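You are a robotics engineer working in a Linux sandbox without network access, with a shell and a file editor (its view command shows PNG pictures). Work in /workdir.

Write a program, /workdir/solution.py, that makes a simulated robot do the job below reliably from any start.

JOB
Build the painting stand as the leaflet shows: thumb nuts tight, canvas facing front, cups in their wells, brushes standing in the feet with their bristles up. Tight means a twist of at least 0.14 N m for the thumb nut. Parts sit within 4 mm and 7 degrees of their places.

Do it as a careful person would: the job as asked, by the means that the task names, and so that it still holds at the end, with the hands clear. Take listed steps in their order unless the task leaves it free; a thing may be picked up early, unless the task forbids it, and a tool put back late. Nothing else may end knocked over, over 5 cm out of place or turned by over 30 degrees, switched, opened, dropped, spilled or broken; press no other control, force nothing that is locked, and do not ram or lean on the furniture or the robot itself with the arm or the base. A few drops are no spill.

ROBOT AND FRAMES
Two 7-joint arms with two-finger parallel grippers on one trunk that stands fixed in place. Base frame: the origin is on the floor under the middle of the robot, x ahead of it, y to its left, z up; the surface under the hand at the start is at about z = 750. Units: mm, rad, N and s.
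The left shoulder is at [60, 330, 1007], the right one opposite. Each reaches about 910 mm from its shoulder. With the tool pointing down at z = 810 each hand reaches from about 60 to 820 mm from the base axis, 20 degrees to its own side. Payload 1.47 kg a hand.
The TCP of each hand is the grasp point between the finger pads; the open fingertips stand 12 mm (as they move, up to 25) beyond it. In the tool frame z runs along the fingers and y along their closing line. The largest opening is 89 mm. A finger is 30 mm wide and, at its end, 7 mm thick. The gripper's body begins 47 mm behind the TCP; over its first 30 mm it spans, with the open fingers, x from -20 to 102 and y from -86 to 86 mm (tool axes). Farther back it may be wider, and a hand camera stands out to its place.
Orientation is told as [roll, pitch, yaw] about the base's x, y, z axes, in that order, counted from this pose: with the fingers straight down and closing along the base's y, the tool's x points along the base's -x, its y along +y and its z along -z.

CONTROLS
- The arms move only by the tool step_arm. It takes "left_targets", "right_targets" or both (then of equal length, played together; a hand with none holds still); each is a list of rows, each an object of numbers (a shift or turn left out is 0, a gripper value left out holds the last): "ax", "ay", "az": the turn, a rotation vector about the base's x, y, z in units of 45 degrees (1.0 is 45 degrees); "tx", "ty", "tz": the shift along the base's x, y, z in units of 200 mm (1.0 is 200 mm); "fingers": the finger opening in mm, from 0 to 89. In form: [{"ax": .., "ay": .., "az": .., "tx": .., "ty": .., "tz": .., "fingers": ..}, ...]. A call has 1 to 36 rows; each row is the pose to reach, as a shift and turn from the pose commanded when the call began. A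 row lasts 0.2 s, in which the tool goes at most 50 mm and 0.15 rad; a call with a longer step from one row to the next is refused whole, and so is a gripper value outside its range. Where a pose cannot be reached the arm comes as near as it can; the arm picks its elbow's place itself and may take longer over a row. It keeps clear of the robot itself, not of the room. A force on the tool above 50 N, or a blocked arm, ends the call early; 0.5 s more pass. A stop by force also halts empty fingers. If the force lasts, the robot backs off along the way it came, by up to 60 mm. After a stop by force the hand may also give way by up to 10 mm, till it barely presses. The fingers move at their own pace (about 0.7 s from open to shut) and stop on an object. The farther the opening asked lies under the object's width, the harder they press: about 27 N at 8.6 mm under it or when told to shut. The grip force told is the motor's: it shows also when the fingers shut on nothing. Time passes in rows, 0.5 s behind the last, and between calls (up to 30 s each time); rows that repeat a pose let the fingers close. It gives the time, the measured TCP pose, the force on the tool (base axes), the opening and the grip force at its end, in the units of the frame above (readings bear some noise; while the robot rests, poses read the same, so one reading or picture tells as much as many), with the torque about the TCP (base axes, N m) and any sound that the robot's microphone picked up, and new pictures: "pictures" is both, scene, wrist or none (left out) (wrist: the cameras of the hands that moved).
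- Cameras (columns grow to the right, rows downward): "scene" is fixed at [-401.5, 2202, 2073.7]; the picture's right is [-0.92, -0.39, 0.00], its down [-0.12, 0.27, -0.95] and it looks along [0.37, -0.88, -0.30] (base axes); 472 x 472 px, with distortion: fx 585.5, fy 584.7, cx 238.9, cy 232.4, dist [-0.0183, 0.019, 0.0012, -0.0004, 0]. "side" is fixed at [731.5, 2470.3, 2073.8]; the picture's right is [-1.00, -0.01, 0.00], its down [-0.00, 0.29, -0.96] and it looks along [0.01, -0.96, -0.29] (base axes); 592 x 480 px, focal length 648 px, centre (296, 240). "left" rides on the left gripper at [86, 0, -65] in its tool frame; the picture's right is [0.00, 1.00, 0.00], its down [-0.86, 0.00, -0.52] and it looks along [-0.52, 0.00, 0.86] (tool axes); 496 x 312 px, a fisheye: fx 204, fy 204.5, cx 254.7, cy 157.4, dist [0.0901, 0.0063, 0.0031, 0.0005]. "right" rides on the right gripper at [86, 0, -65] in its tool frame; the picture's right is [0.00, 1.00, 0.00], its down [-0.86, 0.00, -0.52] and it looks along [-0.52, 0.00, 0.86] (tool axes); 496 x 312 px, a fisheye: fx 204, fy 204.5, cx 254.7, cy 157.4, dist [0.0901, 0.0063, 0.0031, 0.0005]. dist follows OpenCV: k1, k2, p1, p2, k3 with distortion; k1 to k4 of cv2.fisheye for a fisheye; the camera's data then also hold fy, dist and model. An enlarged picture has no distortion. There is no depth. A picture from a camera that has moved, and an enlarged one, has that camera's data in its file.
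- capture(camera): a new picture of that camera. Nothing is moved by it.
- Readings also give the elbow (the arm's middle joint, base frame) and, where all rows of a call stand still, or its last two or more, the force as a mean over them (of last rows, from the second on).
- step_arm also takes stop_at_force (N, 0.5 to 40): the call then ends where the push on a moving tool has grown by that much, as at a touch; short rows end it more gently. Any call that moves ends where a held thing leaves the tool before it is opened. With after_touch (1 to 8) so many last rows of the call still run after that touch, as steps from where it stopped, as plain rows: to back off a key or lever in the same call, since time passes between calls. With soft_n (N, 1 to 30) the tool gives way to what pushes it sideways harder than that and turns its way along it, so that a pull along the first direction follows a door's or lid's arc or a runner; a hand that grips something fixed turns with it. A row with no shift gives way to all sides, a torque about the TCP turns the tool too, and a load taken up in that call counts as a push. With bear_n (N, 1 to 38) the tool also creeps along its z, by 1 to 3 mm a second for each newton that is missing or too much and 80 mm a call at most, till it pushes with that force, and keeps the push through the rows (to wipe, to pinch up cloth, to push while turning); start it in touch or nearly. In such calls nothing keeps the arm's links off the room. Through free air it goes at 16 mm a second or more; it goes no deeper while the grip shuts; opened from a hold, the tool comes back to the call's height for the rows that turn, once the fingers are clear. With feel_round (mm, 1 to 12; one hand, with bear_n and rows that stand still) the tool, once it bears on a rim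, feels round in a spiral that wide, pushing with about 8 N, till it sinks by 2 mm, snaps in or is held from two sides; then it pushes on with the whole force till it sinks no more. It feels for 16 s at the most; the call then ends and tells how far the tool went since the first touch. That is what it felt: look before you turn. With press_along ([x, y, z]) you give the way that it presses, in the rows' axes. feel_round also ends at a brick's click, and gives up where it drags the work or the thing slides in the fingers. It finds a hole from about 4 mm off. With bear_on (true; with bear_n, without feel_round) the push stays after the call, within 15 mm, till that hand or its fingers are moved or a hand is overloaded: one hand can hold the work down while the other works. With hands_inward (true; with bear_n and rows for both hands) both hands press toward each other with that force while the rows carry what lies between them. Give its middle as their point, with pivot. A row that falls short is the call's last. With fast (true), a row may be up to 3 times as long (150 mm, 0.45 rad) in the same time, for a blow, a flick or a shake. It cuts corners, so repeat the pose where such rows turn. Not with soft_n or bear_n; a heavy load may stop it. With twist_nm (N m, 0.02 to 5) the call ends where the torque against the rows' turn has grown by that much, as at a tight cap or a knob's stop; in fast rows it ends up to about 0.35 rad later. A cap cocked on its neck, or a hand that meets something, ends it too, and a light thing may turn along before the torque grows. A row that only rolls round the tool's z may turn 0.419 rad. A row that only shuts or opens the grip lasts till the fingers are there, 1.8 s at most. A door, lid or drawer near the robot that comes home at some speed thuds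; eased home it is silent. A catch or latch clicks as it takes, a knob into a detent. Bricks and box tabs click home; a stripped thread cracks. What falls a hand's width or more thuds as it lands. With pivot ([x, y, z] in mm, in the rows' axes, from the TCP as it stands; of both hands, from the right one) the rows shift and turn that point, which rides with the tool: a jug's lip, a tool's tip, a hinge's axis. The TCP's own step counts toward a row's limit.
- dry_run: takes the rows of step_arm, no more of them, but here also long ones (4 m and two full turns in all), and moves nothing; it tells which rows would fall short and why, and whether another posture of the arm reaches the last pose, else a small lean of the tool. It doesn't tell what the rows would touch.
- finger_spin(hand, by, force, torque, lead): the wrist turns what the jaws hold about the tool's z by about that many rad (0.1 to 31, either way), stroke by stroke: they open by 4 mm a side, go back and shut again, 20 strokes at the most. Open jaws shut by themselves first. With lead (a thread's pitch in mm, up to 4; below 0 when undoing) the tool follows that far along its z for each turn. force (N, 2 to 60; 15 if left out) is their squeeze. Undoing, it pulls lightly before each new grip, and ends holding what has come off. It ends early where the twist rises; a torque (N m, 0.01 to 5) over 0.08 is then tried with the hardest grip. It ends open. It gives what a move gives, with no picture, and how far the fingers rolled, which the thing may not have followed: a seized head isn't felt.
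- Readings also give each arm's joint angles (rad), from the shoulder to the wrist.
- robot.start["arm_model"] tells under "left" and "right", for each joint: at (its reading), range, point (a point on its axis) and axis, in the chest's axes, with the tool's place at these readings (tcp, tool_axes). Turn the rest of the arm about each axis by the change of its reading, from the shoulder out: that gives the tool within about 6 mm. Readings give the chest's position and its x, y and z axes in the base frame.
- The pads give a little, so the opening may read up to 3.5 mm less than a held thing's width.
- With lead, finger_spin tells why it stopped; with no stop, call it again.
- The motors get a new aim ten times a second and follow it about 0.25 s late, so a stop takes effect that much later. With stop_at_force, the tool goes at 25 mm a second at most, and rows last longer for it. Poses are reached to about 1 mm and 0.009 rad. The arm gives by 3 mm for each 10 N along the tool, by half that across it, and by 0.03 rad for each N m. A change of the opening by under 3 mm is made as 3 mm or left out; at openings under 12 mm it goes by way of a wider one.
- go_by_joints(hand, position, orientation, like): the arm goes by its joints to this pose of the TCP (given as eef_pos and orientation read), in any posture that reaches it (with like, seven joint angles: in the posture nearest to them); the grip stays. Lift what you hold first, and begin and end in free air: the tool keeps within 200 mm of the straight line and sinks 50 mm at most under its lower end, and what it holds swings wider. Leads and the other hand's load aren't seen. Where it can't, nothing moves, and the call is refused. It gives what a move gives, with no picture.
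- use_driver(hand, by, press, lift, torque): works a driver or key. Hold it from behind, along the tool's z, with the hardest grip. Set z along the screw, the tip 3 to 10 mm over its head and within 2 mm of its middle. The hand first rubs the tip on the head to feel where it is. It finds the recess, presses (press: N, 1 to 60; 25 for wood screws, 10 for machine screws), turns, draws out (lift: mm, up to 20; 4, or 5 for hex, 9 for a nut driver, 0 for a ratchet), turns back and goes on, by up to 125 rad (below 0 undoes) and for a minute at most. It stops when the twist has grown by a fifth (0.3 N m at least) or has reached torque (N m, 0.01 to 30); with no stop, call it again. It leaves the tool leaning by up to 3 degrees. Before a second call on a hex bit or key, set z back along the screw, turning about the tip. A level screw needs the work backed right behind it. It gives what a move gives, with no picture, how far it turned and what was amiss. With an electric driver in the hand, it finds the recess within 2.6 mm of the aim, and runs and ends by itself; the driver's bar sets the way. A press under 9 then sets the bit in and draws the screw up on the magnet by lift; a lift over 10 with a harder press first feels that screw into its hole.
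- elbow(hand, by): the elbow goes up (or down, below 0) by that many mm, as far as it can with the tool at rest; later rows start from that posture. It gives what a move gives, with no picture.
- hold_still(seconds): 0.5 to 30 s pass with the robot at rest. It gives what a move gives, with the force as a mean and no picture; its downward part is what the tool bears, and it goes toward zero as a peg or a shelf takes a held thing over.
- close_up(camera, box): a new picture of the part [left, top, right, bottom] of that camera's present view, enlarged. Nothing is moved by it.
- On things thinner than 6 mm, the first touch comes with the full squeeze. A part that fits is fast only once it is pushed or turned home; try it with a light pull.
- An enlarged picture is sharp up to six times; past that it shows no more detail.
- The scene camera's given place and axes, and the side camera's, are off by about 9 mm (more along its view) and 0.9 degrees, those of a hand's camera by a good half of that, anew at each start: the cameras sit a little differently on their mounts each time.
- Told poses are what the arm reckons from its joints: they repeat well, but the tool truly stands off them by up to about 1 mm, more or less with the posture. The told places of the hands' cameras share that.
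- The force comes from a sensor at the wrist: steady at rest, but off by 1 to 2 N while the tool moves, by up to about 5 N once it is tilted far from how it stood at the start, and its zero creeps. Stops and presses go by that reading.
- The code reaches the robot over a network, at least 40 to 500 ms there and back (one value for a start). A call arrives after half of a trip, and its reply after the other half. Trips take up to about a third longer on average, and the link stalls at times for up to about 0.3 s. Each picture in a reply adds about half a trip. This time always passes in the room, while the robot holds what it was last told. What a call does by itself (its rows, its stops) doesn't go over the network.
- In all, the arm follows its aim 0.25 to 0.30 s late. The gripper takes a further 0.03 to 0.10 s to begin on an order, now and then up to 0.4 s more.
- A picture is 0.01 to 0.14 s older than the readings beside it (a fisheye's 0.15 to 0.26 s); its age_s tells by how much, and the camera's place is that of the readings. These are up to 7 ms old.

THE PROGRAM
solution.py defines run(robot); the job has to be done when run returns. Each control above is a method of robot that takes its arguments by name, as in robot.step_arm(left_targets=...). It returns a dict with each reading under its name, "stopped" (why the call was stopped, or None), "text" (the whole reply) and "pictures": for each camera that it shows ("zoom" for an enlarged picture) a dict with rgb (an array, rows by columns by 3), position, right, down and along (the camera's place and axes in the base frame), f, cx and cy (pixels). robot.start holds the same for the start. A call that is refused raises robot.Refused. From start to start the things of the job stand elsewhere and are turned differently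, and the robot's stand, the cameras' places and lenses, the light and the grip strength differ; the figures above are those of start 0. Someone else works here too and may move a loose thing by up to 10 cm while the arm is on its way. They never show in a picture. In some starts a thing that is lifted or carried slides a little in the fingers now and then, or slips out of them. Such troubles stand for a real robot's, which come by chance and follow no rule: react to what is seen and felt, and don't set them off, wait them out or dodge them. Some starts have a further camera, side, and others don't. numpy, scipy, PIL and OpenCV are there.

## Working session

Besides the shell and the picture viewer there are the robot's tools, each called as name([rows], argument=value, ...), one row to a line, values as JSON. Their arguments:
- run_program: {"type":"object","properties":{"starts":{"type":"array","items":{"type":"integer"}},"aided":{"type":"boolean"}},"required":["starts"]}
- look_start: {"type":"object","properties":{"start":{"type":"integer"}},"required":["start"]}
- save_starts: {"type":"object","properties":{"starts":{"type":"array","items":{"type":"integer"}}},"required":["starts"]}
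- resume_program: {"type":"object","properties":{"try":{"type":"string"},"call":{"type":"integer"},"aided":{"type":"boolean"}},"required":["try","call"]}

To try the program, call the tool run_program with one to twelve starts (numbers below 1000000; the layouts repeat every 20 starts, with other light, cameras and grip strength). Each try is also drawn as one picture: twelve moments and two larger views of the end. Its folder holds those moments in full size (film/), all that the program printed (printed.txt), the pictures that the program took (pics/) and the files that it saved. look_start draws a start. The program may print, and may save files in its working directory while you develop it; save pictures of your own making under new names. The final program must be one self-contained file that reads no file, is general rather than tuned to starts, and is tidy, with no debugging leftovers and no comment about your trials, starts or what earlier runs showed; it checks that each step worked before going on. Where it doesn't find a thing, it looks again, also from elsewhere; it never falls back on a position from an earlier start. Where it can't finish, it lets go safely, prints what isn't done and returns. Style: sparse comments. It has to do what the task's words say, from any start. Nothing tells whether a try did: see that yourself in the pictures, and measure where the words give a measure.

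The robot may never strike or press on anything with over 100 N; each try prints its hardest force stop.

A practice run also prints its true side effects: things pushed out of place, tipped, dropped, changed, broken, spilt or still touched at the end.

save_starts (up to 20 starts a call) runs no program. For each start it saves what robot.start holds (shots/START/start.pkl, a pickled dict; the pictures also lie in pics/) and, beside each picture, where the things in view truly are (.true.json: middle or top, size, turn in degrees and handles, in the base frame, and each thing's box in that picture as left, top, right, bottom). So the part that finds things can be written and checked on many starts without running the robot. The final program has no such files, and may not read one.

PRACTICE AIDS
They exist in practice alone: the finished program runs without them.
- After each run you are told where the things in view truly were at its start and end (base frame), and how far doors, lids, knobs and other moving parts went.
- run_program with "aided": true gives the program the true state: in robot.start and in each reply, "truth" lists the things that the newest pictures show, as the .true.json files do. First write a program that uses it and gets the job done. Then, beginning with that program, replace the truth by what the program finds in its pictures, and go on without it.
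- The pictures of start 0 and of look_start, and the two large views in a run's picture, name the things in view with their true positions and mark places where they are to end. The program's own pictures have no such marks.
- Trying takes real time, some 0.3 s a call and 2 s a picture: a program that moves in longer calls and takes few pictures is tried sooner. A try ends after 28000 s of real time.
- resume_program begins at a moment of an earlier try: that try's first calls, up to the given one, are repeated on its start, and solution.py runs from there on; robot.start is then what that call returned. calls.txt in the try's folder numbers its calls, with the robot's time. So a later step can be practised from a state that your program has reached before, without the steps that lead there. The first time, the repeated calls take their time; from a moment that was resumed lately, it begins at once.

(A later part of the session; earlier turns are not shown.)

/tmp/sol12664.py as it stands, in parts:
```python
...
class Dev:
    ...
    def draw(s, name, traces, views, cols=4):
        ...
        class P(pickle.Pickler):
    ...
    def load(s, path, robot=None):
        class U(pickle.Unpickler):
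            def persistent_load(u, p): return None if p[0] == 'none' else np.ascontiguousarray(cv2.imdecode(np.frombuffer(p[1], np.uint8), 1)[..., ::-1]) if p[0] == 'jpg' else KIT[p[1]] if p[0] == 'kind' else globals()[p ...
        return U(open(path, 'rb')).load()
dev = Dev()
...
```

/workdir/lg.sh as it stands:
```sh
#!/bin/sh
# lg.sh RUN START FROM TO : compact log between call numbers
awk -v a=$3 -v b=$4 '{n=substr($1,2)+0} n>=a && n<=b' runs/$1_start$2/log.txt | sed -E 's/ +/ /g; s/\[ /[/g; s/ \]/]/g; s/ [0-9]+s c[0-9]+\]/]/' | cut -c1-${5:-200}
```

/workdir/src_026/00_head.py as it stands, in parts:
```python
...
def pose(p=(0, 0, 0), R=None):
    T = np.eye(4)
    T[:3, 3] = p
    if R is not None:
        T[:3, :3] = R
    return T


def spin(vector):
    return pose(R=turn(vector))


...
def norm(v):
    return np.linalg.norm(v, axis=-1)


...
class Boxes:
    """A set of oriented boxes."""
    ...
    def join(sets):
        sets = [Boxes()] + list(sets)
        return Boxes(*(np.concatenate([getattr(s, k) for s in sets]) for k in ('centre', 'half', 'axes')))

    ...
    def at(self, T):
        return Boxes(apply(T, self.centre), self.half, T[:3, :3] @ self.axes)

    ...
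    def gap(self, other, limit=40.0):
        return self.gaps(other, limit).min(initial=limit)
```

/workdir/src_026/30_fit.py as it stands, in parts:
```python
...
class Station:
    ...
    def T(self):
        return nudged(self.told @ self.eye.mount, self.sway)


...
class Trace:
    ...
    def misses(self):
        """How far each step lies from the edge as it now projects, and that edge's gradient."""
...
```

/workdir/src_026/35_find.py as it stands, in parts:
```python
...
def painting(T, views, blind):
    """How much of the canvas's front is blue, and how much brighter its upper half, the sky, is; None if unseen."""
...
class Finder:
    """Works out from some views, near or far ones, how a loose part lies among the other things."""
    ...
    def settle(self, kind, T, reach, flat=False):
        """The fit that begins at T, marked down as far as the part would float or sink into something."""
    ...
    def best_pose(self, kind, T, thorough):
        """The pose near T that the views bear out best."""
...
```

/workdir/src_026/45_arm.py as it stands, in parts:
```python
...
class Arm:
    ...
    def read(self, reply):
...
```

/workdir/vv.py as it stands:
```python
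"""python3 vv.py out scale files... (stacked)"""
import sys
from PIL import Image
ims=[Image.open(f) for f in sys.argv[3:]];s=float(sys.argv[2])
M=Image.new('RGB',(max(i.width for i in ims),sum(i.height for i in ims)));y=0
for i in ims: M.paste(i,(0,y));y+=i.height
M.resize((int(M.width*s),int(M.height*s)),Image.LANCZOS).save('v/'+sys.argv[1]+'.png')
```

```bash
cd /workdir && cat > t_k.py <<'E'
exec(open('/workdir/off.py').read())
rig,part,views=dev.load('runs/026_start18/k0670_inspect.pkl')
others=Boxes.join(p.kind.opaque.at(p.T) for p in rig.parts if p is not part)
F=Finder(rig,views,others,True)
print(part.T.round(3))
for dx,dz in((0,0),(3,0),(0,-3),(3,-3),(-3,-3)):
  for flip in(0,1):
    for v in views: v.station.sway=np.zeros(6)
    b=F.settle(part.kind,pose((dx,0,dz))@part.T@spin(flip*np.pi*Z),9)
    print(dx,dz,flip,b.T[:3,3],b.T[2,:3],round(b.score,2),round(b.count),round(b.worth),painting(b.T,views,F.blind),part.kind.solid.at(b.T).gap(F.bed), views[0].station.sway*K)
b=F.settle(part.kind,part.T@spin(np.pi*Z),9)
dev.draw('x',b.traces,views)
E
python3 t_k.py; cat src/20_paint.py; sed -n 1,131p src/15_kinds.py; python3 vv.py a 0.9 d0000_x.jpg
```

```text
[[  -0.98    0.     -0.17  531.95]
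 [  -0.     -1.     -0.   -230.35]
 [  -0.17   -0.      0.98  812.  ]
 [   0.      0.      0.      1.  ]]
0 0 0 [ 529.28 -230.57  811.81] [-0.17  0.    0.99] 0.3 498 -22 (np.float64(0.0), np.float64(0.10770714805444118)) 0.7268085730164628 [ 0.59 -0.    0.59  0.83 -1.86  0.64]
0 0 1 [ 529.28 -230.57  811.81] [ 0.17 -0.    0.99] 0.42 498 157 None 0.7268085730124128 [ 0.59 -0.    0.59  0.83 -1.86  0.64]
3 0 0 [ 531.23 -231.36  812.91] [-0.17  0.01  0.99] 0.33 494 4 (np.float64(0.0), np.float64(0.0885589374121055)) 1.6524731363852396 [-1.23  0.15 -1.09  0.84  0.18  0.19]
3 0 1 [ 531.23 -231.36  812.91] [ 0.17 -0.01  0.99] 0.47 494 182 None 1.652473136387485 [-1.23  0.15 -1.09  0.84  0.18  0.19]
0 -3 0 [ 530.53 -230.9   812.27] [-0.17  0.    0.99] 0.38 525 43 (np.float64(0.0), np.float64(0.09585962187105522)) 1.1660306372970624 [ 0.21  0.04  0.19  0.96 -0.07  0.53]
0 -3 1 [ 530.53 -230.9   812.27] [ 0.17 -0.    0.99] 0.53 525 232 None 1.1660306372944973 [ 0.21  0.04  0.19  0.96 -0.07  0.53]
3 -3 0 [ 531.23 -230.75  812.38] [-0.18  0.    0.98] 0.38 499 41 (np.float64(0.0), np.float64(0.09266937505073224)) 1.1677431085481018 [-0.06 -0.23 -0.35  0.72  2.24 -1.41]
3 -3 1 [ 531.23 -230.75  812.38] [ 0.18 -0.    0.98] 0.53 499 221 None 1.167743108542453 [-0.06 -0.23 -0.35  0.72  2.24 -1.41]
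-3 -3 0 [ 528.06 -230.72  811.26] [-0.17  0.    0.99] 0.26 580 -63 (np.float64(0.0), np.float64(0.09407290825975041)) 0.15976512613389815 [ 1.8  -0.09  1.22  0.91 -3.5   0.88]
-3 -3 1 [ 528.06 -230.72  811.26] [ 0.17 -0.    0.99] 0.37 580 146 None 0.15976512613362814 [ 1.8  -0.09  1.22  0.91 -3.5   0.88]


# Colours as log(R/G), log(G/B) under white light, and their spreads.
PAINTS = {'beech': (0.30, 0.43, 0.09, 0.16), 'cherry': (0.57, 0.52, 0.14, 0.2), 'walnut': (0.38, 0.24, 0.14, 0.15),
          'brass': (0.25, 1.0, 0.14, 0.4), 'red': (1.1, 0.0, 0.5, 0.3), 'steel': (0.0, 0.02, 0.15, 0.22),
          'linen': (0.03, 0.03, 0.13, 0.18)}


def chroma(rgb, tint):
    log = np.log(rgb + 4.0)
    return log[..., 0] - log[..., 1] - tint[0], log[..., 1] - log[..., 2] - tint[1]


def sky_blue(rgb, tint):
    return np.clip((-0.07 - chroma(rgb, tint)[1]) / 0.12, 0, 1)


def likeness(rgb, paint, tint, spread=1.0):
    u, v = chroma(rgb, tint)
    u0, v0, du, dv = np.multiply(PAINTS[paint], (1, 1, spread, spread))
    if paint == 'linen':
        v = np.maximum(v, v0)
    burnt = np.clip((rgb[..., 0] - 235) / 15, 0, 1)
    u, v = np.maximum(u, burnt * u0), np.where(burnt > 0, np.maximum(v, np.minimum(v0, 0.5 * burnt * v0 + 2 * v)), v)
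    return 1 / (1 + (((u - u0) / du) ** 2 + ((v - v0) / dv) ** 2) ** 2 / 4)


def rotations(axis, count, flip=None):
    turns = [spin(axis * 2 * np.pi * k / count) for k in range(count)]
    return turns + ([T @ spin(flip * np.pi) for T in turns] if flip is not None else [])


class Kind(Shape):
    """A part of the kit. Its frame lies as the stand's does once it is built in:
    x to the back, y to the left, z up."""

    def __init__(self, name, paint, grams, turns=(np.eye(4),), rests=(Z,), step=2.5):
        super().__init__(paint, step)
        self.name, self.weight, self.turns, self.rests = name, grams / 102, list(turns), rests
        self.pinches, self.props = [], Boxes()
        self.round = len(self.turns) >= 12
        self.handle, self.upright, self.play = np.zeros(3), 0.0, (0.3, 0.3, 0.3, 0.003, 0.003, 0.005)
        self.heart, self.aside, self.perch = np.zeros(3), np.zeros(3), 0.0

    def fancy(self, grasps, middles):
        """What speaks against these grasps for building it in."""
        coaxial = (1 + grasps[..., 2, 2]) * 50 + norm(grasps[..., :2, 3])
        return norm(middles - self.handle) / 35 + self.upright * coaxial

    def way(self, T):
        """The level direction in which it is longest at this pose."""
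        return unit(T[:3, np.argmax((self.high - self.low) * norm(T[:2, :3].T))] * (1, 1, 0))

    def props_at(self, T):
        way = self.way(T)
        return self.props.at(pose(T[:3, 3], np.c_[way, cross(Z, way), Z]))

    def pinch(self, axis, *faces):
        """The fingers may close along this axis on these spans."""
        self.pinches.append((axis, Boxes.spans(*faces)))
        return self

    def bar(self, x, y, z, *axes):
        for axis in axes:
            self.pinch(axis, (x, y, z))
        return self.slab(x, y, z)

    def disc(self, radius, low, high):
        for a in (0, 30 * DEG, 60 * DEG):
            self.solid += Boxes([(0, 0, (low + high) / 2)], [(radius, 0.27 * radius, (high - low) / 2)]).at(spin(a * Z))
            self.solid += Boxes([(0, 0, (low + high) / 2)], [(0.27 * radius, radius, (high - low) / 2)]).at(spin(a * Z))
        for a in (0, 45 * DEG):
            self.opaque += Boxes([(0, 0, (low + high) / 2)], [(0.7 * radius, 0.7 * radius, (high - low) / 2 - 0.1)]).at(spin(a * Z))
        return self


POST_Y, FOOT_Y, WELL_Y, BRUSH_X, BEAM_TOP, SHOULDER, GROOVE = 66.0, 100.0, 102.0, -64.0, 32.0, 89.0, -1.0


def kit():
    both = (-1, 1)
    beam = Kind('beam', 'beech', 200)
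    a, b = FOOT_Y - 9.3, FOOT_Y + 9.3
    beam.prism([(-120, 0), (120, 0), (120, 32), (b, 32), (b, 12), (a, 12), (a, 32), (-a, 32), (-a, 12), (-b, 12),
                (-b, 32), (-120, 32)], 0, -24, 24)
    beam.fill(*[((-24, 24), y, (0, 32)) for y in ((-a, a), (b, 120), (-120, -b))], ((-24, 24), (-120, 120), (0, 12)))
    beam.slot(0, 0, (8.5, 20.5), (32, 1))

    post = Kind('post', 'beech', 22, rotations(Z, 4), (X,)).bar((-6, 6), (-6, 6), (-111, SHOULDER), 0)
    post.tube(SHOULDER, 111, 3, painted=False).ring(0, 0, 3, (111, 1), hole=False, count=12)
    post.solid += Boxes.spans(((-3, 3), (-3, 3), (SHOULDER, 111)))
    post.opaque += Boxes.spans(((-2.1, 2.1), (-2.1, 2.1), (SHOULDER, 110.8)))

    foot = Kind('foot', 'beech', 42, rests=(Z, Y, X))
    foot.prism([(-13, -80), (13, -80), (13, 80), (-13, 80), (-13, 24.4), (-0.7, 24.4), (-0.7, -24.4), (-13, -24.4)],
               1, -9, 9).ring(BRUSH_X, 0, 3.8, (13, 1))
    legs = [(x, (-9, 9), (-13, 13)) for x in ((-80, -24.4), (24.4, 80))]
    bridge = ((-24.4, 24.4), (-9, 9), (-0.7, 13))
    foot.fill(bridge, *legs).pinch(1, bridge, *legs).pinch(2, legs[0]).pinch(2, legs[1])

    block = Kind('block', 'walnut', 18, rotations(Z, 4, X), step=2.0).bar((-16, 16), (-16, 16), (-15, 15), 0, 2)
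    block.slot(0, 0, (12.8, 12.8), (15, 1), (-15, -1))

    faces = ((7, 1), (-7, -1))
    ledge = Kind('ledge', 'beech', 100, rests=(Z, X)).bar((-27.5, 27.5), (-124, 124), (-7, 7), 0, 2)
    ledge.pinch(0, ((-27.5, -20), (-50, 50), (GROOVE + 1, 7)))
    ledge.solid = Boxes.spans(((-27.5, 27.5), (-124, 124), (-7, GROOVE)), ((-27.5, -20), (-76, 76), (-7, 7)),
                              ((-3, 27.5), (-76, 76), (-7, 7)), *[((-27.5, 27.5), (s * 76, s * 124), (-7, 7)) for s in both])
    ledge.slot(5.5, 0, (9.1, 21.1), *faces).slot(-11.5, 0, (17, 152), (7, 1))
    clamp = Kind('clamp', 'cherry', 70, rests=(Z, X)).bar((-24.5, 24.5), (-84, 84), (-7, 7), 0, 2)
    clamp.slot(12.5, 0, (9, 21), *faces).slot(-4.5, 0, (17, 152), (-7, -1))
    rail = Kind('rail', 'beech', 30, rotations(Z, 2, X), (Z, X)).bar((-12, 12), (-84, 84), (-6, 6), 0, 2)
    rail.slot(0, 0, (9, 21), (6, 1), (-6, -1))
    for side in both:
        beam.slot(0, side * POST_Y, (12.1, 12.1), (32, 1))
        ledge.slot(5.5, side * POST_Y, (12.6, 12.6), *faces).ring(-0.5, side * WELL_Y, 15.4, (7, 1), count=32)
        clamp.slot(12.5, side * POST_Y, (12.6, 12.6), *faces)
        rail.ring(0, side * POST_Y, 3.6, (6, 1), (-6, -1))

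    canvas = Kind('canvas', 'linen', 60, rests=(Z, X, Y), step=4).bar((-8, 8), (-75, 75), (-50, 50), 0)
    mast = Kind('mast', 'cherry', 25, rotations(Z, 2, X), (X, Y)).bar((-4, 4), (-10, 10), (-120, 120), 0, 1)

    washer = Kind('washer', 'steel', 8, rotations(Z, 24, X), step=1.5).disc(10, -2, 2)
    washer.ring(0, 0, 10, (2, 1), (-2, -1), hole=False, depth=4, count=32).ring(0, 0, 3.6, (2, 1), (-2, -1))
    washer.pinch(0, ((-10, 10), (-1, 1), (-2, 2)))

    nut = Kind('nut', 'brass', 45, rotations(Z, 12), (Z, X), 1.5).disc(13, -2, 7.5).disc(7.2, -7.5, -2)
    nut.prism([(13.5 * np.cos(t), 13.5 * np.sin(t)) for t in (np.arange(12) + 0.5) * 30 * DEG], 2, -2, 7.5, False)
    nut.ring(0, 0, 3.2, (7.5, 1), (-7.5, -1)).ring(0, 0, 7.2, (-7.5, -1), hole=False, depth=5)
    nut.tube(-2, 7.5, 13.2).tube(-7.5, -2, 7.2)
    nut.pinch(0, ((-13, 13), (-3, 3), (-2, 7.5))).pinch(0, ((-7.2, 7.2), (-3, 3), (-7.5, -2)))

    cup = Kind('cup', 'steel', 10, rotations(Z, 24), (Z, X), 2.0).disc(15, -14, 14).tube(-12.6, 14, 15)
    cup.ring(0, 0, 13.6, (-14, -1), count=32).ring(0, 0, 14.7, (14, 1), count=48).band(14, 15).band(-12.6, 15, -1)
    cup.pinch(0, ((-15, 15), (-1, 1), (-14, 14))).pinch(2, ((-10, 10), (-10, 10), (-14, 14)))

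    brush = Kind('brush', 'red', 6, rotations(Z, 24), (X,)).fill(((-3.6, 3.6), (-3.6, 3.6), (-65, 65)))
    brush.opaque = Boxes.spans(((-2.4, 2.4), (-2.4, 2.4), (-64, 48)))
    brush.tube(-63, 24.7, 3.5).band(24.7, 3.5).tube(24.7, 46.7, 3.5, 2.8, False).tube(54, 63, 2.6, 0.5, False)
    brush.ring(0, 0, 3.2, (-65, -1), hole=False, count=10).pinch(0, ((-3.6, 3.6), (-1, 1), (-65, 26)))
    beam.play, post.play = (1.2, 1.2, 1.0, 0.003, 0.003, 0.003), (0.2, 0.2, 0.3, 0.0015, 0.0015, 0.006)
    canvas.play = brush.play = (0.8, 0.8, 0.4, 0.005, 0.015, 0.01)
    block.play = nut.play = washer.play = (0.4, 0.4, 0.4, 0.01, 0.01, 0.05)
    post.handle, brush.handle, nut.upright = -45 * Z, -15 * Z, 10.0
    canvas.props = Boxes.spans(*[((-41, 41), (s * 8.5, s * 15), (-50, -37)) for s in both])
    post.props = mast.props = Boxes.spans(*[((s * 64, s * 75), (-21, 21), (-13, -5)) for s in both])
    brush.props = Boxes.spans(*[((s * 25, s * 35), (-9.5, 9.5), (-10, 3)) for s in both])
    washer.props = Boxes.spans(((-4, 4), (-4, 4), (-9, -2)))
    post.heart, brush.heart, canvas.aside = -11 * Z, -18 * Z, -16 * X
    post.perch = mast.perch = washer.perch = brush.perch = 7.0
    return {k.name: k.done() for k in (beam, post, foot, block, ledge, canvas, clamp, rail, mast, washer, nut, cup, brush)}


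KIT = kit()
STOCK = [KIT[name] for name in ('ledge', 'clamp', 'canvas', 'mast', 'post', 'post', 'foot', 'foot', 'rail', 'block',
                                'block', 'brush', 'brush', 'nut', 'nut', 'cup', 'cup', 'washer', 'washer')]
```

View /workdir/v/a.png

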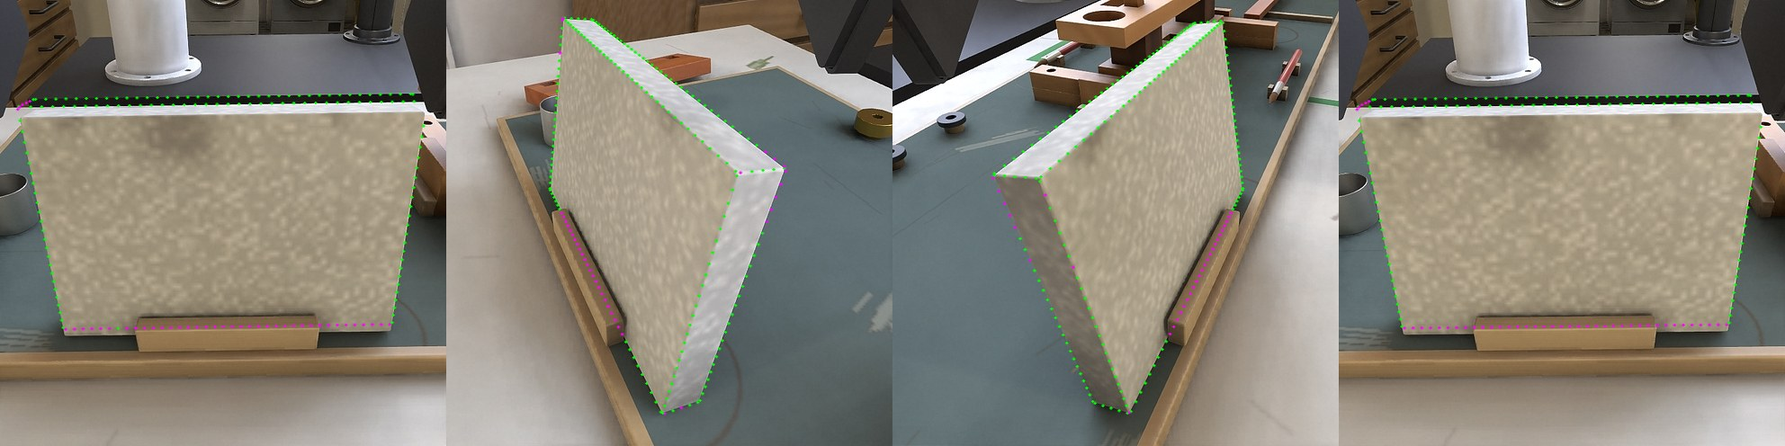

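```bash
cd /workdir && ./lg.sh 026 18 410 520 170; ls runs/026_start18/d04*; python3 vv.py a 0.6 runs/026_start18/d0415_inspect.jpg runs/026_start18/d0423_inspect.jpg runs/026_start18/d0442_inspect.jpg
```

```text
[415] inspect post [-5. 3.08 0.64 -0. 0. -96.68] 0.90 0.05 True [-0. 1. 0.]
[423] inspect post [-6.8 25.16 0.63 3116.28 397.99 0.01] 0.87 0.13 True [0. -1. -0.]
[423] push post right [591.82 -122.32 755.7] [1. -89. 0.] [15.95 1.26 0.] [0.9 0.16 -0.41 -0.02 -0.91 -0.41 -0.44 0.37 -0.82]
[430] down [0.11 0.12 -40.52 -2.35 -1.05 1.86] [0.5 0.8 0.3]
[431] pushed 15.54 [0.3 0.4 0.]
[434] ===== right post
[442] inspect post [0.72 -22.78 0.01 3115.05 407.55 -0.] 0.87 0.09 True [-0. 1. 0.]
[442] plan post right direct cost 7.03 tip [-0. 0. 37.] w 12.00 pick z [-0.03 0.26 -0.97] put z [0. 0.97 -0.26] x [0. 0.26 0.97] up [0. -1. 0.] [0. -0. 1.]
[446] take post [0.05 0.84 -0.17 -0.72 0.11 0.46] 0.96
[449] down None [0.18 0.38 0.85 0.92 -0.09 -1.5] [0.2 0.3 0.]
[450] gripped 12.20 [0.2 0.2 0.2] [-0.01 0.04 0.03]
[451] lifted 12.20 [0.4 0.2 -0.3] [-0.02 0.07 0.03]
[457] measure [0.74, 0.82] post [0.6 -1.1 -0.9 -2.6 2.8 0.] 0.82 beam [-0.3 -1.4 -0.7 -0.9 -0. -5.8] 0.87 foot [-0.9 -1.2 -0.6 -1.1 0. -6.8] 0.77 
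[461] watched True [468.7 -30.2 849.3] [-0.64 -0.26 -0.72]
[467] measure [0.82, 0.82] post [-0.2 0.1 0. 2.6 -0.1 0.2] 0.82 beam [0.3 0.4 -0.2 1.5 -2. 0.4] 0.86 foot [0.2 0.4 -0.4 -0.7 -0.2 2.4] 0.90 [-0.3 -2.2 -2. 0.2 3. 1.7]
[467] off [0.36 -0.05 -0.81] [-2.85 -0.68 0.19]
[470] descent True left 0.40 home 0.00 [0.1 0.5 0.8] [-0.05 0.04 0.12]
[478] after right post [0.28 0.4 0.35 -0.93 2.4 6.72] [0.87] [0.86, 0.92] [0.3 -65.53 117.35]
[478] ===== left block
[478] plan block left direct cost 2.30 tip [0. -1. -1.] w 32.00 pick z [0.09 -0.6 -0.79] put z [-0. -0.61 -0.79] x [0. 0.79 -0.61] up [-0. 0. 1.] [0. -0. 1.]
[486] take block [1.54 1.39 0.33 0.22 0.39 3.9] 0.97
[489] down None [-0.02 0.24 -0.13 -2.45 -2.34 -1.51] [0.2 0.8 1.2]
[490] gripped 32.00 [0.2 0.8 1.3] [0.03 0.03 -0.03]
[491] lifted 32.00 [0.2 0.7 0.9] [0.01 0.04 -0.03]
[496] measure [0.93] block [0.3 0.1 0.4 2.2 -0.4 -0.5] 0.93 post [0.7 0.1 -1.1 -0.1 3.2 -2.3] 0.70 beam [0.1 0.1 -1. -0.1 2.8 -2.9] 0.73 
[499] watched True [340.4 50.1 1088.9] [0.45 0.19 -0.88]
[505] measure [0.95] block [0.1 0.2 -0.2 -0.9 0.8 0.6] 0.95 post [0.2 0.8 1.7 2.6 -2.5 -2.6] 0.85 beam [0.3 1.1 1.3 2.5 -1.8 -1.6] 0.79 [-0.7 0.6 -0.5 5.5 -3.9 -2.6]
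[505] off [-0.71 0.43 2.06] [1.45 0.8 -7.34]
[511] measure [0.95] block [0. 0.1 0.1 -0.1 0.5 0.5] 0.95 post [-0.1 0.1 -0.1 -0.7 1.8 1.9] 0.84 beam [-0.1 0. -0. -0.7 1.2 1.3] 0.76 [-0.7 0.9 -0.3 4.7 -3.3 -2.3]
[511] off [0.36 0.46 -0.01] [1.58 0.3 -6.04]
[517] measure [0.95] block [0.1 0.2 -0.1 0.2 0.5 0.4] 0.95 post [0.1 0.1 0.2 -0. -0.2 0.4] 0.82 beam [0.1 0.1 0.1 0.1 -0.1 -0.1] 0.76 [-0.3 0.9 -0.5 5. -3.4 -1.5]
[517] off [0.36 -0.56 0.18] [1.42 -0.18 -6.03]
runs/026_start18/d0415_inspect.jpg
runs/026_start18/d0423_inspect.jpg
runs/026_start18/d0442_inspect.jpg
runs/026_start18/d0446_take.jpg
runs/026_start18/d0457_measure.jpg
runs/026_start18/d0467_measure.jpg
runs/026_start18/d0478_after.jpg
runs/026_start18/d0486_take.jpg
runs/026_start18/d0496_measure.jpg
```

View /workdir/v/a.png

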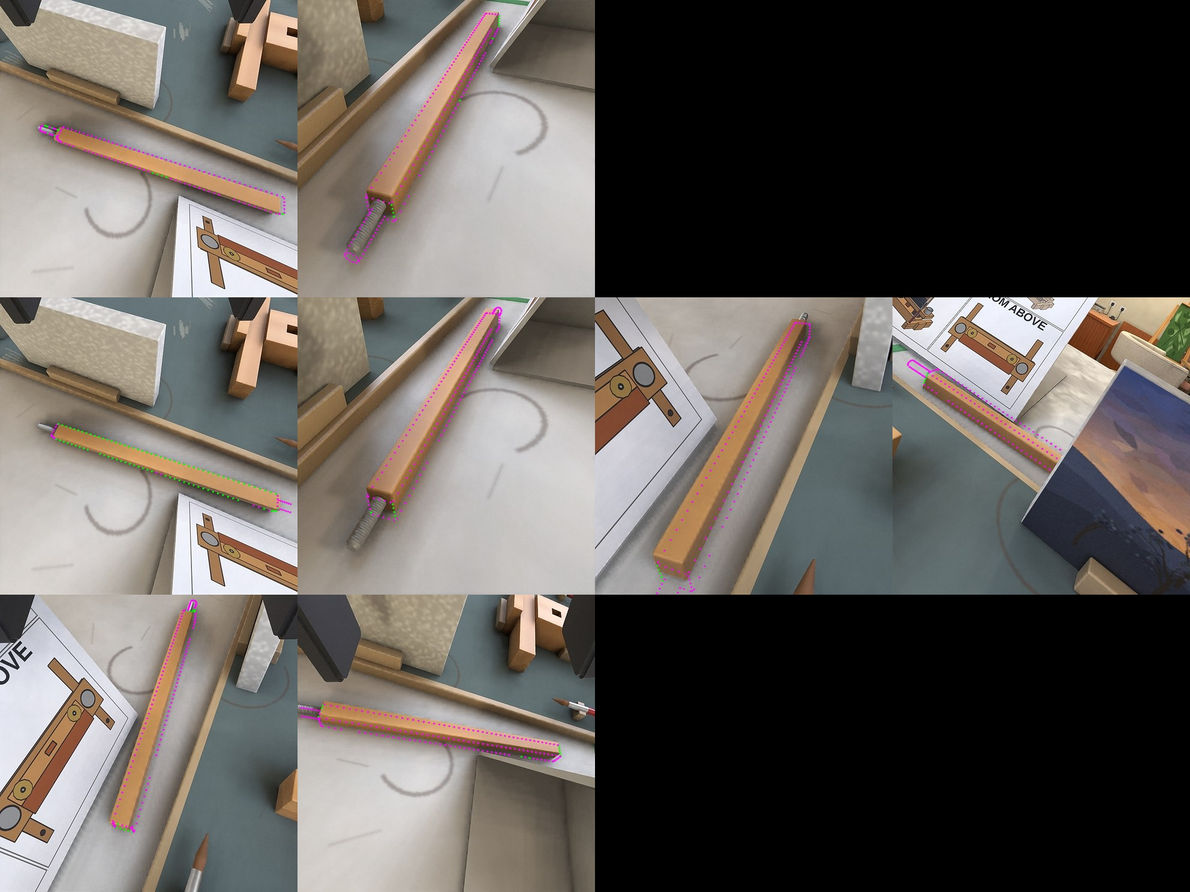

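```bash
cd /workdir && cat > t_k.py <<'E'
exec(open('/workdir/off.py').read())
_s=Finder.settle
def settle(self,kind,T,reach,flat=False):
    b=_s(self,kind,T,reach,flat)
    st=[(np.abs(t.P[:,2])>90)&(t.P[:,2]>0) for t in b.traces]
    print('  ',reach,flat,b.T[:3,3],b.T[:3,2],'s %.2f n %.0f w %.0f'%(b.score,b.count,b.worth),'stud',[ '%d/%d'%((np.minimum(2.5*(t.merit*(np.abs(t.misses()[0])<np.maximum(1.3,.25*t.scale)[:,None])).max(1),1)[m]).sum(),m.sum()) for t,m in zip(b.traces,st)], [round(float(norm(v.station.sway[:3])),1) for v in self.views])
    return b
Finder.settle=settle
for f in sys.argv[1:]:
    rig,part,views=dev.load(f)
    for v in views: v.station.sway=np.zeros(6)
    others=Boxes.join(p.kind.opaque.at(p.T) for p in rig.parts if p is not part)
    print(f,part.T[:3,3],part.T[:3,2])
    b=Finder(rig,views,others,True).best_pose(part.kind,part.T,False)
    print('=>',b.T[:3,3],b.T[:3,2],b.score,b.lead/b.count)
E
python3 t_k.py runs/026_start18/k0423_inspect.pkl runs/026_start18/k0415_inspect.pkl runs/026_start2/k0413_inspect.pkl runs/026_start2/k0430_inspect.pkl runs/026_start3/k0347_inspect.pkl runs/026_start6/k0283_inspect.pkl; cat src/10_shape.py | sed -n 1,120p
```

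```text
runs/026_start18/k0423_inspect.pkl [ 598.62 -147.48  755.07] [ 0.17 -0.98  0.  ]
   9 False [ 596.29 -144.82  753.87] [ 0.1  -1.   -0.02] s 0.51 n 509 w -16 stud ['13/30', '8/38', '8/17', '0/0'] [1.3, 0.4, 1.0, 0.6]
   5 False [ 592.3  -122.78  755.41] [-0.08  1.   -0.  ] s 0.87 n 623 w 201 stud ['1/14', '3/18', '0/10', '2/30'] [0.4, 0.5, 0.4, 0.6]
   4 True [ 591.83 -122.31  755.7 ] [-0.08  1.   -0.  ] s 0.88 n 606 w 200 stud ['1/14', '3/18', '0/10', '2/30'] [0.5, 0.5, 0.3, 0.6]
   4 True [ 593.02 -123.73  762.68] [-0.08  1.    0.  ] s 0.52 n 596 w -19 stud ['1/14', '0/13', '1/10', '12/30'] [1.4, 2.6, 3.6, 1.8]
   4 True [ 595.04 -144.64  755.69] [ 0.09 -1.   -0.  ] s 0.74 n 611 w 117 stud ['10/30', '5/38', '12/17', '0/0'] [0.8, 2.0, 0.9, 1.2]
   4 True [ 594.59 -145.06  762.68] [ 0.08 -1.    0.  ] s 0.58 n 615 w 22 stud ['5/30', '24/38', '8/17', '0/0'] [1.7, 2.6, 3.4, 1.7]
=> [ 591.83 -122.31  755.7 ] [-0.08  1.   -0.  ] 0.8752220907227094 0.1356806203361817
runs/026_start18/k0415_inspect.pkl [ 598.62 -147.48  755.07] [ 0.17 -0.98  0.  ]
   9 False [ 596.07 -145.89  755.21] [ 0.11 -0.99 -0.01] s 0.24 n 355 w -110 stud ['4/30', '9/38'] [0.2, 0.2]
   5 False [ 592.01 -123.02  755.5 ] [-0.08  1.    0.  ] s 0.86 n 323 w 103 stud ['1/14', '3/18'] [0.2, 0.2]
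   4 True [ 591.93 -122.49  755.71] [-0.08  1.   -0.  ] s 0.88 n 322 w 109 stud ['1/14', '3/18'] [0.4, 0.6]
   4 True [ 594.61 -126.75  762.71] [-0.08  1.    0.  ] s 0.49 n 315 w -16 stud ['1/14', '0/11'] [0.6, 0.9]
=> [ 591.93 -122.49  755.71] [-0.08  1.   -0.  ] 0.8794084667567422 0.7195113357049716
runs/026_start2/k0413_inspect.pkl [725.02 253.91 755.55] [ 0.04 -1.    0.  ]
   9 False [721.35 251.78 759.61] [ 0.01 -1.   -0.09] s 0.30 n 638 w -158 stud ['0/11', '2/31', '19/27', '13/32'] [0.6, 0.6, 1.1, 0.3]
   5 False [720.12 273.8  760.32] [0.   1.   0.06] s 0.40 n 596 w -87 stud ['1/18', '0/0', '8/14', '10/16'] [0.4, 0.3, 0.3, 0.1]
   4 True [721.57 273.53 755.58] [0.02 1.   0.  ] s 0.55 n 637 w 5 stud ['2/19', '0/0', '3/17', '6/26'] [0.3, 0.6, 0.3, 0.5]
   4 True [719.47 273.17 762.57] [0.01 1.   0.  ] s 0.50 n 620 w -30 stud ['1/18', '0/0', '7/15', '13/21'] [0.7, 0.8, 0.8, 0.9]
=> [721.57 273.53 755.58] [0.02 1.   0.  ] 0.5547672357192518 0.2953137583378672
runs/026_start2/k0430_inspect.pkl [726.62 258.41 755.57] [ 0.07  1.   -0.  ]
   9 False [721.33 258.98 755.52] [ 0.03  1.   -0.02] s 0.52 n 325 w -8 stud ['2/32', '1/26'] [0.1, 0.1]
   5 False [721.46 236.98 753.73] [-0.03 -1.    0.02] s 0.53 n 217 w -2 stud ['0/24', '8/13'] [0.3, 0.3]
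   4 True [720.06 236.95 755.58] [-0.02 -1.    0.  ] s 0.53 n 333 w -5 stud ['0/20', '7/12'] [0.7, 0.5]
   4 True [719.11 234.97 762.58] [-0.01 -1.    0.  ] s 0.29 n 311 w -80 stud ['0/6', '0/7'] [1.1, 0.4]
   4 True [720.41 258.94 755.59] [ 0.02  1.   -0.  ] s 0.50 n 352 w -15 stud ['3/32', '1/21'] [0.8, 0.6]
   4 True [718.86 257.9  762.57] [ 0.02  1.   -0.  ] s 0.47 n 344 w -27 stud ['2/32', '1/16'] [0.6, 0.5]
=> [720.06 236.95 755.58] [-0.02 -1.    0.  ] 0.5290825586477003 0.02546957216095538
runs/026_start3/k0347_inspect.pkl [672.16 108.98 756.03] [-0.04 -1.   -0.  ]
   9 False [673.53 109.63 755.43] [ 0.02 -1.   -0.05] s 0.69 n 271 w 41 stud ['6/23', '11/23'] [1.0, 1.0]
   5 False [673.3  134.07 755.86] [-0.01  1.    0.04] s 0.80 n 229 w 60 stud ['0/0', '0/5'] [0.9, 0.9]
   4 True [671.58 135.38 756.05] [0. 1. 0.] s 0.75 n 267 w 57 stud ['0/0', '0/1'] [2.4, 1.7]
   4 True [672.44 135.82 763.04] [ 0.  1. -0.] s 0.52 n 270 w -6 stud ['0/1', '0/2'] [1.5, 1.3]
   4 True [671.62 110.39 756.05] [-0. -1. -0.] s 0.66 n 330 w 38 stud ['9/31', '1/24'] [0.9, 0.8]
   4 True [672.94 110.22 763.03] [ 0.01 -1.    0.  ] s 0.39 n 322 w -52 stud ['4/31', '2/24'] [0.5, 0.4]
=> [671.58 135.38 756.05] [0. 1. 0.] 0.7531975642981109 0.05635554238670141
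runs/026_start6/k0283_inspect.pkl [575.85  66.51 756.01] [ 0.03 -1.    0.  ]
   9 False [572.29  65.77 756.34] [ 0.01 -1.   -0.01] s 0.84 n 328 w 99 stud ['8/25', '12/31'] [0.3, 0.4]
   5 False [572.42  87.75 755.33] [-0.01  1.    0.  ] s 0.92 n 289 w 108 stud ['1/14', '0/0'] [0.2, 0.2]
   4 True [571.35  87.62 756.02] [-0.01  1.    0.  ] s 0.88 n 293 w 99 stud ['2/13', '0/0'] [0.5, 0.6]
   4 True [569.14  88.16 763.03] [-0.01  1.   -0.  ] s 0.63 n 286 w 26 stud ['1/12', '0/0'] [0.9, 0.8]
   4 True [571.56  65.64 756.02] [ 0.01 -1.   -0.  ] s 0.83 n 332 w 94 stud ['7/25', '10/31'] [0.5, 0.6]
   4 True [569.28  66.19 763.03] [ 0.01 -1.    0.  ] s 0.58 n 322 w 12 stud ['6/24', '8/31'] [0.8, 0.8]
=> [571.35  87.62 756.02] [-0.01  1.    0.  ] 0.8791230318711516 0.010035246889916005


# ---------------------------------------------------------------- shapes

BEVEL = 0.5


class Shape:
    """What a part fills (boxes) and shows (edges), in its own frame."""

    def __init__(self, paint, step=2.5):
        self.paint, self.step = paint, step
        self.solid = Boxes()
        self.opaque = Boxes()
        self.rows = []
        self.tubes = []

    def fill(self, *spans):
        self.solid += Boxes.spans(*spans)
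        self.opaque += Boxes.spans(*spans).grown(-0.15)
        return self

    def edge(self, a, b, n1, n2, depth, hole=False, count=None):
        a, b = np.array(a, float), np.array(b, float)
        length = norm(b - a)
        count = count or int(np.clip(round(length / self.step), 5, 48))
        margin = min(1.0, 0.2 * length) / length
        weight = 1.5 if hole else np.sqrt(length / count / self.step)
        for t in np.linspace(margin, 1 - margin, count):
            self.rows.append(np.r_[a + t * (b - a), (b - a) / length, n1, n2, depth, hole, weight])

    def prism(self, outline, axis, low, high, sides=True):
        """Edges of a counter-clockwise outline drawn out along an axis."""
        u, v, w = np.roll(np.eye(3), -axis - 1, 0)
        points = [a * u + b * v for a, b in outline]
        for before, a, b in zip(points[-1:] + points, points, points[1:] + points[:1]):
            normal, previous = unit(cross(b - a, w)), unit(cross(a - before, w))
            for level, cap in ((low, -w), (high, w)):
                self.edge(a + level * w, b + level * w, cap, normal, high - low)
            if sides and cross(previous, normal) @ w > 0:
                self.edge(a + low * w, a + high * w, previous, normal, min(norm(b - a), norm(a - before)))
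        return self

    def slab(self, x, y, z):
        self.prism([(x[0], y[0]), (x[1], y[0]), (x[1], y[1]), (x[0], y[1])], 2, *z)
        return self.fill((x, y, z))

    def slot(self, x, y, size, *levels):
        """Rims of a rectangular hole; a level is (z, the side that the face looks to)."""
        a, b = size[0] / 2, size[1] / 2
        for z, side in levels:
            for s in (-1, 1):
                self.edge((x + s * a, y - b, z), (x + s * a, y + b, z), side * Z, -s * X, 99, True)
                self.edge((x - a, y + s * b, z), (x + a, y + s * b, z), side * Z, -s * Y, 99, True)
        return self

    def ring(self, x, y, radius, *levels, hole=True, depth=99, count=20):
        for z, side in levels:
            for t in np.arange(count) * 2 * np.pi / count:
                out = np.array([np.cos(t), np.sin(t), 0])
                self.rows.append(np.r_[np.array([x, y, z]) + radius * out, cross(Z, out), side * Z,
                                       -out if hole else out, depth, hole, 1.5 if hole else 1.0])
        return self

    def band(self, z, radius, side=1):
        """The line round a rod at which its paint ends."""
        for t in np.arange(0, 360, 15) * DEG:
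            out = np.array([np.cos(t), np.sin(t), 0])
            self.rows.append(np.r_[radius * out + z * Z, cross(Z, out), out, 5 * side * Z, 99, True, 1.0])
        return self

    def tube(self, low, high, radius, top=None, painted=True):
        self.tubes.append((low, high, radius, radius if top is None else top, painted))
        return self

    def done(self):
        self.table = np.array(self.rows).reshape(-1, 15)
        corners = self.solid.corners()
        self.low, self.high = corners.min(0), corners.max(0)
        points = np.random.default_rng(0).uniform(self.low, self.high, (400, 3))
        self.core = points[self.opaque.distance(points).min(1) == 0][:80]
        return self

    def scaled(self, scale):
        shape = copy.copy(self)
        shape.table = np.c_[self.table[:, :3] * scale, self.table[:, 3:]]
        shape.opaque = Boxes(self.opaque.centre * scale, self.opaque.half * scale)
        return shape

    def seen_from(self, eye, focal):
        """Edge points facing the eye: places, tangents, outward sides, weights, and
        kinds (0 outline, 1 crease, 2 rim of a hole, 3 outline of another colour)."""
        t = self.table
        way = eye - t[:, :3]
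        far = norm(way)
        f1, f2 = (way * t[:, 6:9]).sum(1) / far, (way * t[:, 9:12]).sum(1) / far
        hole = t[:, 13] > 0
        crease = (np.minimum(f1, f2) > 0) & ~hole
        narrow = np.minimum(f1, f2) * t[:, 12] * focal / far < 5
        keep = np.where(hole, f1 > 0.15, (np.maximum(f1, f2) > 0) & ~(crease & narrow))
        kind = np.where(hole, 2, crease * 1)
        out = t[:, 6:9] + t[:, 9:12]
        graze = unit(cross(way, t[:, 3:6]))
        graze = np.where(crease[:, None], unit(out), graze * np.sign((graze * out).sum(1))[:, None])
        P = t[:, :3] + BEVEL * (graze - out) * ~hole[:, None]
        parts = [(P[keep], t[keep, 3:6], out[keep], t[keep, 14], kind[keep])]
        reach = np.hypot(eye[0], eye[1])
        for low, high, r0, r1, painted in self.tubes:
            if reach > 1.5 * r0:
                s = np.linspace(0.08, 0.92, int(np.clip((high - low) / self.step * 1.5, 4, 30)))
                for side in (-1, 1):
                    t = np.arctan2(eye[1], eye[0]) + side * np.arccos(r0 / reach)
                    out = np.array([np.cos(t), np.sin(t), 0])
                    a, b = r0 * out + low * Z, r1 * out + high * Z
                    ones = np.ones((len(s), 1))
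                    parts.append((a + s[:, None] * (b - a), ones * unit(b - a), ones * out, ones[:, 0],
                                  np.full(len(s), 0 if painted else 3)))
        P, tangent, out, weight, kind = (np.concatenate(c) for c in zip(*parts))
        keep = ~self.opaque.hides(P + 0.4 * out, eye)
        return P[keep], tangent[keep], out[keep], weight[keep], kind[keep]
```

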